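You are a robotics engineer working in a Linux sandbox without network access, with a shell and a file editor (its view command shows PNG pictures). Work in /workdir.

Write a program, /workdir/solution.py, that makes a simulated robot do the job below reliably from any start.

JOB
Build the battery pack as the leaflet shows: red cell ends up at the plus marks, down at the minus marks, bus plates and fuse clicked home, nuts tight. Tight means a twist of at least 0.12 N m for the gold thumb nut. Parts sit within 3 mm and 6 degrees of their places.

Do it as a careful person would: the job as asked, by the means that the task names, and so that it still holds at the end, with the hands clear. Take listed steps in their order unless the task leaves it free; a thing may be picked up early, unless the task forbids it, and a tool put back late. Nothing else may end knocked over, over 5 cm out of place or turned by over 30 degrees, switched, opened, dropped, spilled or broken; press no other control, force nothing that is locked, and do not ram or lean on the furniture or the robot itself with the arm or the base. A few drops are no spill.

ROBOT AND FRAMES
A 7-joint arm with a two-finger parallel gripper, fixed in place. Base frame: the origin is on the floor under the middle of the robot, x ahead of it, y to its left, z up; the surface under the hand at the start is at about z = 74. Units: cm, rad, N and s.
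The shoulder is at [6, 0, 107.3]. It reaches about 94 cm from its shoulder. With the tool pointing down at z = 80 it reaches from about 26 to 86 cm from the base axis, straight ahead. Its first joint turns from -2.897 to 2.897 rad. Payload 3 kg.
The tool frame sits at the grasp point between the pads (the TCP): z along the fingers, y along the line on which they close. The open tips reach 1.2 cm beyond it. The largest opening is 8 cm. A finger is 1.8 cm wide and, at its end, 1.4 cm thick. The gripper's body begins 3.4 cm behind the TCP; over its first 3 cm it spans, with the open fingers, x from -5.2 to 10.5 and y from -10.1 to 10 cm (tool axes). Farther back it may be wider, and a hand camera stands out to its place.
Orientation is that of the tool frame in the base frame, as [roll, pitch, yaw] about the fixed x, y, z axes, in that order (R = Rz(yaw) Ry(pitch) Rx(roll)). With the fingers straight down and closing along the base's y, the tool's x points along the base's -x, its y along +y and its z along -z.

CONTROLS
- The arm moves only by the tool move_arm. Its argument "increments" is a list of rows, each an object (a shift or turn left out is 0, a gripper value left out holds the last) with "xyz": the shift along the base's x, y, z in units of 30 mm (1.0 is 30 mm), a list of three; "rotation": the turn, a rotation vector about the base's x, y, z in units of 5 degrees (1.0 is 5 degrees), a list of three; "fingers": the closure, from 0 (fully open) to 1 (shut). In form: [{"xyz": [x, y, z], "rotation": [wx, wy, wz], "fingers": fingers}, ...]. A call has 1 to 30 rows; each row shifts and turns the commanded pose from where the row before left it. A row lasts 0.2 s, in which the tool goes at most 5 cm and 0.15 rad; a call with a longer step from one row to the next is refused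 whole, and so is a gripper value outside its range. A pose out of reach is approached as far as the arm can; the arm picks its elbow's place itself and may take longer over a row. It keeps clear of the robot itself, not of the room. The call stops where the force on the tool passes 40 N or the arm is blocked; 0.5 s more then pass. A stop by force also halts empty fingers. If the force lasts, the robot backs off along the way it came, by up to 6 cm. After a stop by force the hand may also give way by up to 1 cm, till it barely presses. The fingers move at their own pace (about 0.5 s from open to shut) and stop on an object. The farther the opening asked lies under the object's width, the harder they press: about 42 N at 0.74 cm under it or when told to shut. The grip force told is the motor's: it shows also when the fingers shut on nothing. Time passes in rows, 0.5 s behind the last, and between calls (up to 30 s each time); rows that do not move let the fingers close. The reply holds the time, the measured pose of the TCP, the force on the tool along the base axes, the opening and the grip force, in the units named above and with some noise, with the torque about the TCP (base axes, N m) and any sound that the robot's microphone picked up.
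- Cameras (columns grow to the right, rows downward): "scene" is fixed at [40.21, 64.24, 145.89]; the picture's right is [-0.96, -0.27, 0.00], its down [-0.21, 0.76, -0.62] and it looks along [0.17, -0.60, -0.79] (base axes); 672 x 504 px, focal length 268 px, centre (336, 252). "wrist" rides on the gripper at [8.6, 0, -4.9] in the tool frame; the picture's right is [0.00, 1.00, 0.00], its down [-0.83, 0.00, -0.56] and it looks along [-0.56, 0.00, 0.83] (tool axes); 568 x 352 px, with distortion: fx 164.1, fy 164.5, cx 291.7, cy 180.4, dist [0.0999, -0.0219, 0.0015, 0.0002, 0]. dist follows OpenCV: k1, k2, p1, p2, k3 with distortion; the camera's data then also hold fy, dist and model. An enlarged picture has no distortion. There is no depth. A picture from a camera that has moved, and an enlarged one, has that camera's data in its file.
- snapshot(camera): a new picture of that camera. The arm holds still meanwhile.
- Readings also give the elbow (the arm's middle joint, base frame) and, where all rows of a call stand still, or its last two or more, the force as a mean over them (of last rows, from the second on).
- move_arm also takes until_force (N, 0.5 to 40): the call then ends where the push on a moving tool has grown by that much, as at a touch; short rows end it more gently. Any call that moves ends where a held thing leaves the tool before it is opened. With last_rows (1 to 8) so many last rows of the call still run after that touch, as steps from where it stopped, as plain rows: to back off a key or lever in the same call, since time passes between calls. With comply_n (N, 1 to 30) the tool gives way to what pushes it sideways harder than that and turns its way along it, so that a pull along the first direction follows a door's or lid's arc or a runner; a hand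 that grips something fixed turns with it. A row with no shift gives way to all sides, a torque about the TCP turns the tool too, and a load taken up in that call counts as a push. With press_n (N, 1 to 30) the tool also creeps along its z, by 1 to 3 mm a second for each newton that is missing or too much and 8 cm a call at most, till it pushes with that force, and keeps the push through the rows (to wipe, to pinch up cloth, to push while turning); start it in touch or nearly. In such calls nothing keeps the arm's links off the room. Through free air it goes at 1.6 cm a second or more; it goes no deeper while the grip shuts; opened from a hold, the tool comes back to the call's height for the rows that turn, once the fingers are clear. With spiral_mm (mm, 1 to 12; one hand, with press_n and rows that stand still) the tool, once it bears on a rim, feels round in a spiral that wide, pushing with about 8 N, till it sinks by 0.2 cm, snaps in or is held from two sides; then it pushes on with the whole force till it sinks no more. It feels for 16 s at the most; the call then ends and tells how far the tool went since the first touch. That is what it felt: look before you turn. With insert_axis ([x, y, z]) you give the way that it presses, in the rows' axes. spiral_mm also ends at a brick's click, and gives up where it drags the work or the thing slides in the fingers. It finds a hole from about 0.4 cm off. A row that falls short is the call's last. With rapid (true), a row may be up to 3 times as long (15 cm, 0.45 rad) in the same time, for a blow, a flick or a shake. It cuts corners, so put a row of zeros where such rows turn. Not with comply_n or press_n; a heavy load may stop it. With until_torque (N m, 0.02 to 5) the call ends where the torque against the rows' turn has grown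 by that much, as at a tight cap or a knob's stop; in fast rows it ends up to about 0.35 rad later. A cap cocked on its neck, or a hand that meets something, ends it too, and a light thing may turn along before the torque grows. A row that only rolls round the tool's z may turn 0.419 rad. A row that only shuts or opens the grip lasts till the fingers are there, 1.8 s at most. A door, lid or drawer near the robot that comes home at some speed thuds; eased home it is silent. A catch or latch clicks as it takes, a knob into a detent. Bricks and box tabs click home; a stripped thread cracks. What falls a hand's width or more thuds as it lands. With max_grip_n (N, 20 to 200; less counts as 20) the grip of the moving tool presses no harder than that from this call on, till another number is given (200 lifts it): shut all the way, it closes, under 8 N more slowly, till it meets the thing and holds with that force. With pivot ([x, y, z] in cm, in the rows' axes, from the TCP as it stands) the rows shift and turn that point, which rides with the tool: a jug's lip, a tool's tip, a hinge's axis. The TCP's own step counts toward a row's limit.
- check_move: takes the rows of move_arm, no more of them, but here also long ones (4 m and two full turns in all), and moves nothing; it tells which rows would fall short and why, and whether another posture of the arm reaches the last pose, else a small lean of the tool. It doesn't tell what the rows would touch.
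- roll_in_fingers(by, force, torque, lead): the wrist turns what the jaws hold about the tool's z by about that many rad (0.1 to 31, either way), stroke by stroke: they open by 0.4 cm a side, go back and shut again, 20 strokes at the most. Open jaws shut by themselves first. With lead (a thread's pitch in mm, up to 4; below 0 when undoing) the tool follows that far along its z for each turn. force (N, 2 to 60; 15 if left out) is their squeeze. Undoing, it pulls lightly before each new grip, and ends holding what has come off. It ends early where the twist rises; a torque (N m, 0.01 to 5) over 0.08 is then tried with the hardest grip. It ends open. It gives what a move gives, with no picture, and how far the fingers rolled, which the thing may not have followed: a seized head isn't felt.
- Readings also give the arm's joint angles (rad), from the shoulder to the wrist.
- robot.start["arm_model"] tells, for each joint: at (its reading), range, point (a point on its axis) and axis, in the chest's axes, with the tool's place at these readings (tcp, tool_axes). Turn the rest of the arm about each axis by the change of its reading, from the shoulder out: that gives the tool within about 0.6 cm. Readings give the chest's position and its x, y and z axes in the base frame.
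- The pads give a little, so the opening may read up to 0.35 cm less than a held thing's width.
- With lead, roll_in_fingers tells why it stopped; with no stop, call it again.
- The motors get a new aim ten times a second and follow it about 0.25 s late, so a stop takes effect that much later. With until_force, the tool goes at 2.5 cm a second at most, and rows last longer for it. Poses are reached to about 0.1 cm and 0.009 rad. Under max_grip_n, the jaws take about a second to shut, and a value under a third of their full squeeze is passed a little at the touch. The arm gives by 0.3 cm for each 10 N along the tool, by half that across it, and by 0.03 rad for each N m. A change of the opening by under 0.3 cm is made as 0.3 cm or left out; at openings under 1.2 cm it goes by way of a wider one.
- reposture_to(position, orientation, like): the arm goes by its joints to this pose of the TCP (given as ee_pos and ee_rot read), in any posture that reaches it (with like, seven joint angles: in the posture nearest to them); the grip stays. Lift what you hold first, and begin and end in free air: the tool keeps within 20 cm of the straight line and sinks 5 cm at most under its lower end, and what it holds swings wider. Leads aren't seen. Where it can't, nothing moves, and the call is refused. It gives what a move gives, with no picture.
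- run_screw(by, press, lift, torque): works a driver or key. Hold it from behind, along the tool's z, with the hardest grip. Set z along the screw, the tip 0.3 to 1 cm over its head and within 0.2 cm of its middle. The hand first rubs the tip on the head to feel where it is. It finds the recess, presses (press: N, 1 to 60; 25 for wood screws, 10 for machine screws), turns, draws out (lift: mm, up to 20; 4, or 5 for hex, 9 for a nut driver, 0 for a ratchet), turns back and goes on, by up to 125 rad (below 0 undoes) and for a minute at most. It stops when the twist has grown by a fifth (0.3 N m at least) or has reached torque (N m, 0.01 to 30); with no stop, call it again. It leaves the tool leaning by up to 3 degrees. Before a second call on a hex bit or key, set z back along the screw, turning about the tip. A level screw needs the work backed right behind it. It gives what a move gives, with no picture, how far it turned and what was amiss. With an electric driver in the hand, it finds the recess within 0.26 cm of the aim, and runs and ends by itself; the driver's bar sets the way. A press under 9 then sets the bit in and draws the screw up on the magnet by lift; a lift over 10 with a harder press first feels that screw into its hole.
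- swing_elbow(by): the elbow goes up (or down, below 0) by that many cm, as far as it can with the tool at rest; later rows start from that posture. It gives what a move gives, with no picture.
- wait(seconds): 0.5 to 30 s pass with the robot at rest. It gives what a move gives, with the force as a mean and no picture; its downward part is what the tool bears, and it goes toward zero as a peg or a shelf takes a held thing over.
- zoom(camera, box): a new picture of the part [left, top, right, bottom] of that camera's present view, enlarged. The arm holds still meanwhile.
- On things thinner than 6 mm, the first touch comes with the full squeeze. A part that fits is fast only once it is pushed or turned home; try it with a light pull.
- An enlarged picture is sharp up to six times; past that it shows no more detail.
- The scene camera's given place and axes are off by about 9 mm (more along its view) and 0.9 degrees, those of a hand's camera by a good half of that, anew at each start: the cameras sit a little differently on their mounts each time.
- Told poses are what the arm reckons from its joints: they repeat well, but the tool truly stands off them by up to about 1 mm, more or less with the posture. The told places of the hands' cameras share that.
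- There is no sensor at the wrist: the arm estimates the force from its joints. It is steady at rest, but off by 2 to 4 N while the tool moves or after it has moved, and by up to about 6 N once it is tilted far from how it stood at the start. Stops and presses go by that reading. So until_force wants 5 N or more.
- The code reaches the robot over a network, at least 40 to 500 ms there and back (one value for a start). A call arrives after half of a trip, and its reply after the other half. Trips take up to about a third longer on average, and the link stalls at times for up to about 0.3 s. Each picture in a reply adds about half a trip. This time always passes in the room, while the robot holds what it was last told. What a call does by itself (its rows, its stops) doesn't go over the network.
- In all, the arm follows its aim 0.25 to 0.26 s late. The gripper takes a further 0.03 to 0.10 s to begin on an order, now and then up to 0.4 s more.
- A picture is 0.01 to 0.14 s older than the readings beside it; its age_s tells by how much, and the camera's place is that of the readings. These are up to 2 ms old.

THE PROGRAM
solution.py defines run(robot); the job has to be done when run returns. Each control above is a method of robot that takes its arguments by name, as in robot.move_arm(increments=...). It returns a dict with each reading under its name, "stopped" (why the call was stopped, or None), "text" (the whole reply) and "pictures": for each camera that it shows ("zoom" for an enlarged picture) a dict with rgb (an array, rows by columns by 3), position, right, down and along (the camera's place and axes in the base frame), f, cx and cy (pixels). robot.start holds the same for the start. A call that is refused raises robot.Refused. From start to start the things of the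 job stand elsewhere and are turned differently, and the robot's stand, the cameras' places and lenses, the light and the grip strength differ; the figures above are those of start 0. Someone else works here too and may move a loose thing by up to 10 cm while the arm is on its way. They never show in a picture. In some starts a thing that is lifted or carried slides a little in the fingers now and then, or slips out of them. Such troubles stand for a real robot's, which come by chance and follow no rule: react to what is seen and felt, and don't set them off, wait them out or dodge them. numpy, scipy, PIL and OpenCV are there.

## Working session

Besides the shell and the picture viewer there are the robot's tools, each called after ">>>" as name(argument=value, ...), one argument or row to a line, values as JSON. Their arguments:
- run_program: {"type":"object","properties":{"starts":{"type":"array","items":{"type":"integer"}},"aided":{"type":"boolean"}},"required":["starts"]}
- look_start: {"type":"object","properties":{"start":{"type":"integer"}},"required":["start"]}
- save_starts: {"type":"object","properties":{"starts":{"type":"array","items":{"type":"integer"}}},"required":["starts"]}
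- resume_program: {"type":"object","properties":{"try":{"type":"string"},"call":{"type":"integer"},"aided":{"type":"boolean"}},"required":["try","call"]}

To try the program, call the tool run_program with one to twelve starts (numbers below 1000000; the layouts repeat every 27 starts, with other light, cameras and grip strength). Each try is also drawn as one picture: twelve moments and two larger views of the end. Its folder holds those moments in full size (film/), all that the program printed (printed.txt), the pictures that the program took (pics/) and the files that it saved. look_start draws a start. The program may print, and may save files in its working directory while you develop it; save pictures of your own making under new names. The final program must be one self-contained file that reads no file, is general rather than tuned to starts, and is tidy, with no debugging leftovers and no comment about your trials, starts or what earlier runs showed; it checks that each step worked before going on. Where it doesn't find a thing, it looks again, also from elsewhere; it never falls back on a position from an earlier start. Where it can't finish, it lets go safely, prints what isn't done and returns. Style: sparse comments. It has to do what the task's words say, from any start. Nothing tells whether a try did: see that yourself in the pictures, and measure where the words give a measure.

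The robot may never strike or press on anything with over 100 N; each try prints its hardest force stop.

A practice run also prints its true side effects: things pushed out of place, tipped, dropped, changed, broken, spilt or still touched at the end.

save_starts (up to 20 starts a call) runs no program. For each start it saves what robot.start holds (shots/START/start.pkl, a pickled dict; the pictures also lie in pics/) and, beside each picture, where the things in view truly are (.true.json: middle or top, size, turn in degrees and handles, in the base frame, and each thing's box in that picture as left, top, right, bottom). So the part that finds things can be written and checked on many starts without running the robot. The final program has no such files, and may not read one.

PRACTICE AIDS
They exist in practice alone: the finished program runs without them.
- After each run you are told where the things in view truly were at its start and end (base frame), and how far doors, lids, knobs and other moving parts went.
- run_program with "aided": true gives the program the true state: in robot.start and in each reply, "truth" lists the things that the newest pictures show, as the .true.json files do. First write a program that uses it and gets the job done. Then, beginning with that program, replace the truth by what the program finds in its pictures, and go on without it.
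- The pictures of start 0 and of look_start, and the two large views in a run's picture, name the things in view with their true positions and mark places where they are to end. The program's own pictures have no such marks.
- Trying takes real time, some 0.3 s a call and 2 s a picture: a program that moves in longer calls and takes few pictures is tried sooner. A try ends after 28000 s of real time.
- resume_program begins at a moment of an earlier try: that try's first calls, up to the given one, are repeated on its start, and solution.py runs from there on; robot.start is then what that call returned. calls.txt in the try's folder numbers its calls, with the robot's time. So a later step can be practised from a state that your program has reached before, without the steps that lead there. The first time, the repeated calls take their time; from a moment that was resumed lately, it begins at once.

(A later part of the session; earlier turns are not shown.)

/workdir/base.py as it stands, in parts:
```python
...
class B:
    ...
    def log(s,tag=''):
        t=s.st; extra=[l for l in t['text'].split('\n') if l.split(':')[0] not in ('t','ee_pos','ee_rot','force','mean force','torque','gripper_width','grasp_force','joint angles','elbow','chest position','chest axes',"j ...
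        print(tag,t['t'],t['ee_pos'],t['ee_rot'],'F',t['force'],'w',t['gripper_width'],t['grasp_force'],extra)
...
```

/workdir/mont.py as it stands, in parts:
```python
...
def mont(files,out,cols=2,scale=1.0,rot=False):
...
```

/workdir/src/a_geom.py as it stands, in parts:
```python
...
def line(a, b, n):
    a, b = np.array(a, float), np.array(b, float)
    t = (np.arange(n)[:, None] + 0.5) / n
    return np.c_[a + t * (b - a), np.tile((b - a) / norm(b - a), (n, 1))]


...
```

View /workdir/pics/m.png

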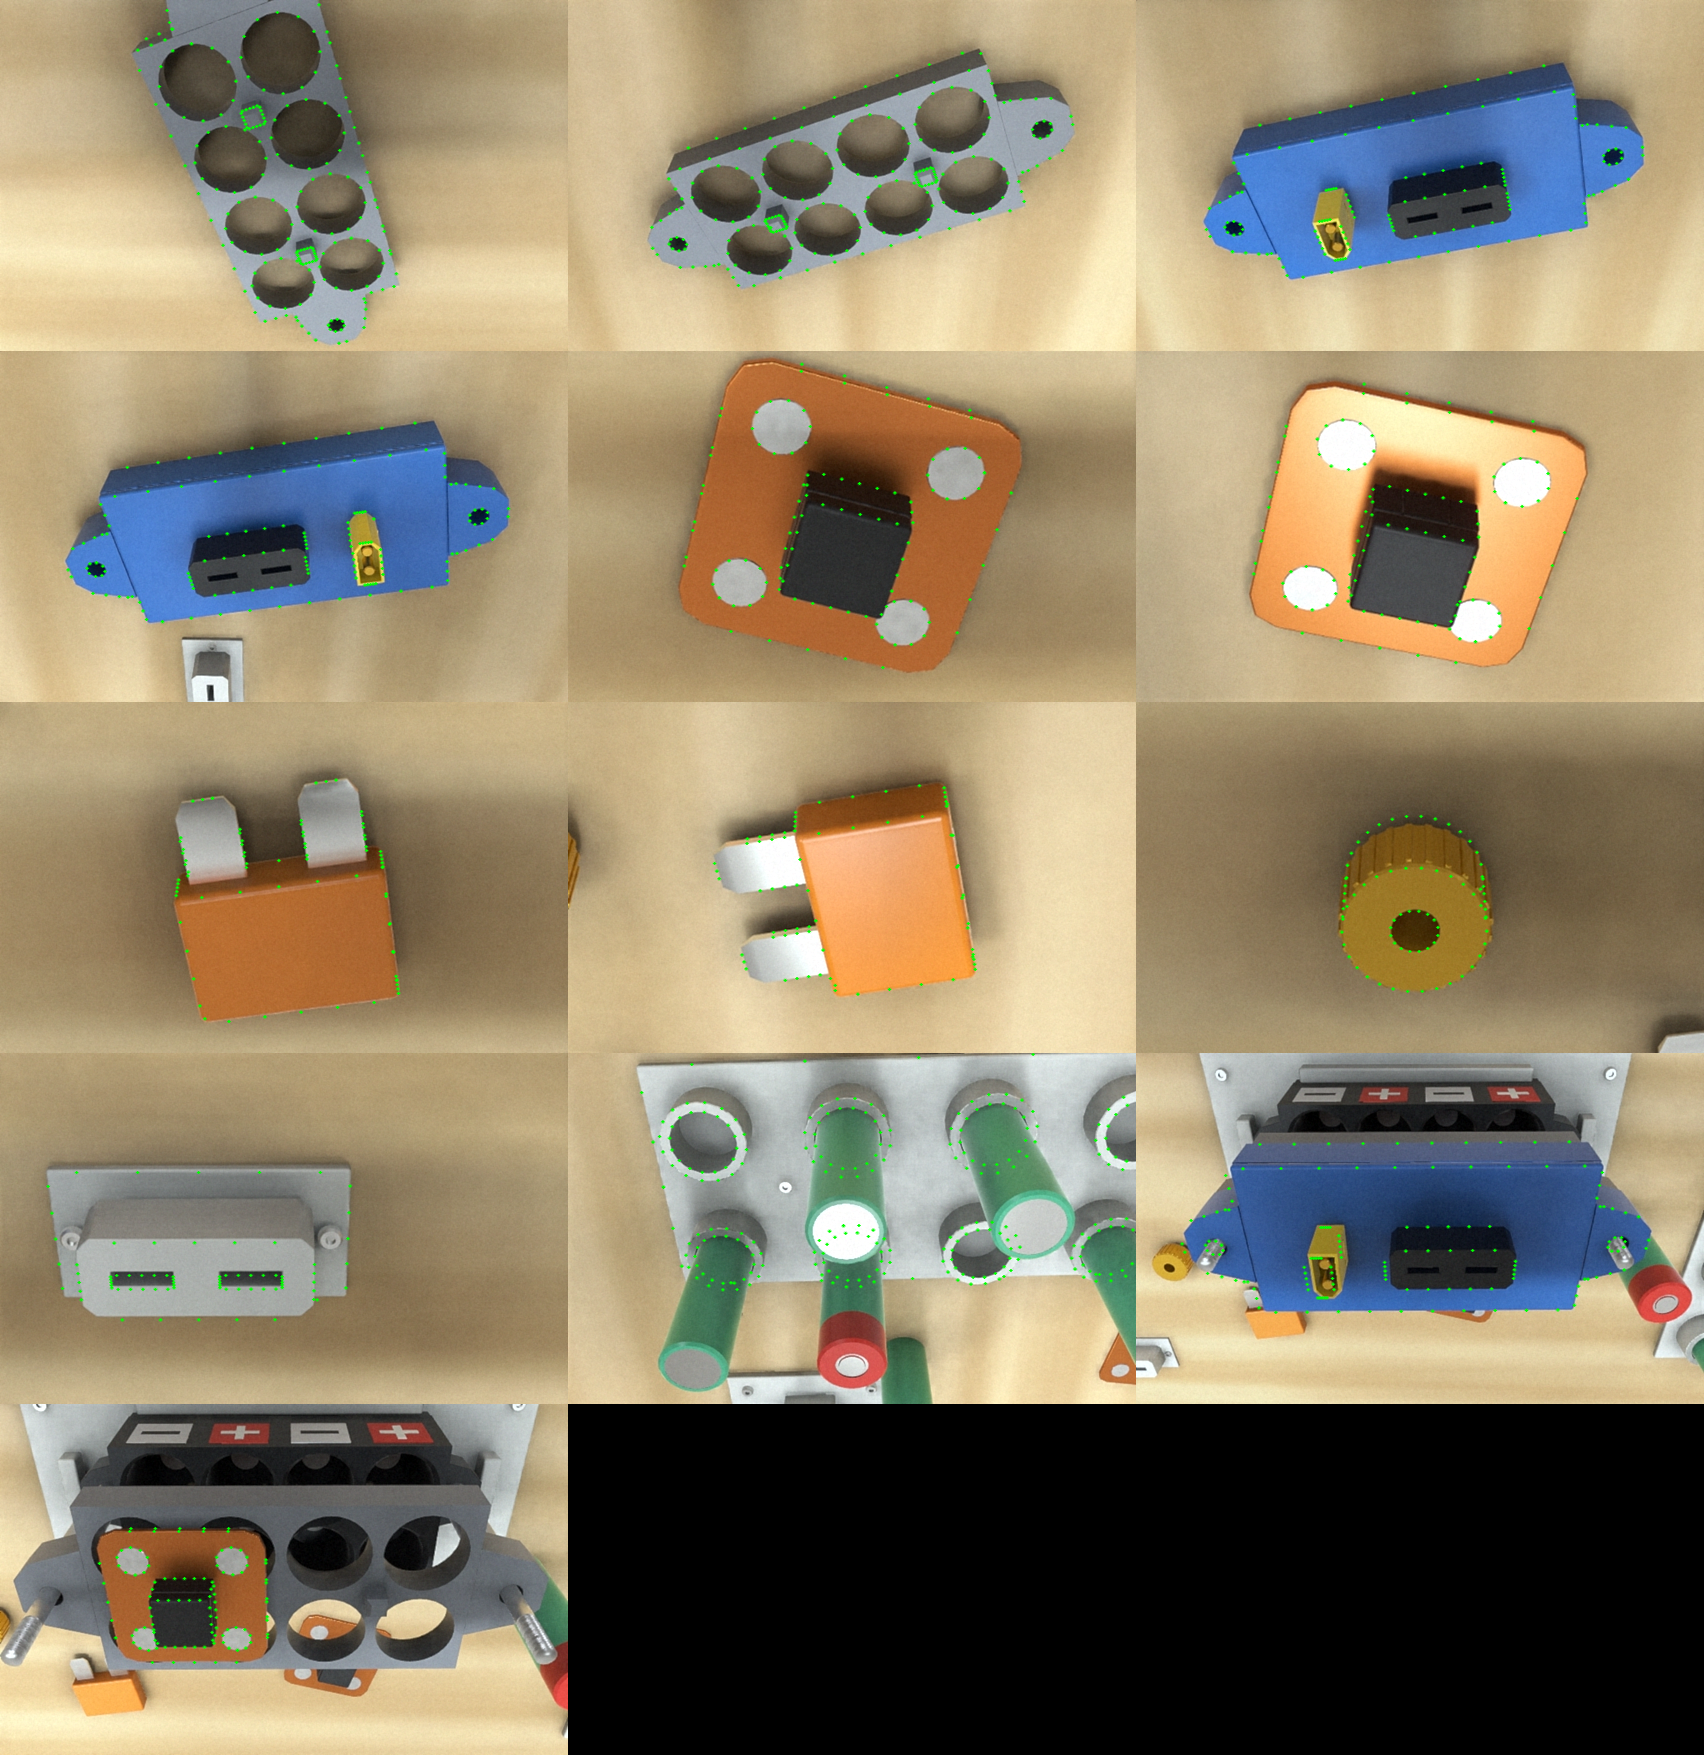

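```bash
cd /workdir; cat > dev/col.py <<'EOF'
import cv2,glob,numpy as np
tiles=[]
for s in (0,2,3,4,6,8,9,10,11,13):
    fs=sorted(glob.glob(f'runs/010_start{s}/pics/*zoom.png'))
    ims=[cv2.GaussianBlur(cv2.imread(f)[:,:,::-1].astype(np.float32),(0,0),.8) for f in fs]
    def feat(im):
        l=np.log(im+8); return np.stack([l[...,0]-l[...,1],l[...,1]-l[...,2],l.max(-1)],-1).reshape(-1,3)
    F=[feat(i) for i in ims]
    W=[]
    for f in F:
        m=(f[:,0]>.05)&(f[:,0]<.35)&(f[:,1]>.15)&(f[:,1]<.65)&(f[:,2]>4.4); W.append(np.median(f[m],0))
    W=np.array(W); print(s,np.median(W,0).round(3),'range',W.min(0).round(2),W.max(0).round(2))
    f=np.vstack(F[1:]); rgb=np.vstack([i.reshape(-1,3) for i in ims[1:]]); w=np.median(W,0)
    ok=f[:,2]>w[2]-1.1
    x=((f[ok,0]-w[0]+1.2)*130).astype(int).clip(0,339); y=((1.4-(f[ok,1]-w[1]))*130).astype(int).clip(0,339)
    H=np.zeros((340,340)); np.add.at(H,(y,x),1)
    C=np.zeros((340,340,3)); np.add.at(C,(y,x),rgb[ok]); C/=np.maximum(H,1)[...,None]
    C=C/np.maximum(C.max(-1,keepdims=True),1)*255*np.clip(np.log1p(H)/5,0,1)[...,None]
    C=np.ascontiguousarray(C[:,:,::-1].astype(np.uint8))
    for g in np.arange(-1,1.3,.5):
        cv2.line(C,(int((g+1.2)*130),0),(int((g+1.2)*130),339),(70,70,70)); cv2.line(C,(0,int((1.4-g)*130)),(339,int((1.4-g)*130)),(70,70,70))
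    cv2.putText(C,str(s),(4,14),0,.5,(255,255,255)); tiles.append(C)
import sys; sys.path.insert(0,'.'); from mont import mont
mont(tiles,'pics/m.png',5)
EOF
python3 dev/col.py
```

```text
0 [0.183 0.333 5.213] range [0.18 0.33 5.11] [0.19 0.35 5.27]
2 [0.185 0.324 5.243] range [0.18 0.31 5.13] [0.19 0.34 5.32]
3 [0.202 0.276 5.406] range [0.2  0.26 5.36] [0.21 0.29 5.48]
4 [0.163 0.288 5.34 ] range [0.14 0.26 5.16] [0.17 0.3  5.57]
6 [0.139 0.3   5.104] range [0.13 0.28 5.06] [0.14 0.31 5.33]
8 [0.146 0.286 5.166] range [0.14 0.27 5.12] [0.15 0.3  5.29]
9 [0.163 0.259 5.177] range [0.16 0.24 5.13] [0.17 0.27 5.29]
10 [0.228 0.349 5.374] range [0.21 0.27 5.27] [0.23 0.36 5.51]
11 [0.196 0.284 5.364] range [0.19 0.27 5.3 ] [0.2  0.3  5.42]
13 [0.141 0.246 5.157] range [0.13 0.23 5.06] [0.14 0.26 5.41]
```

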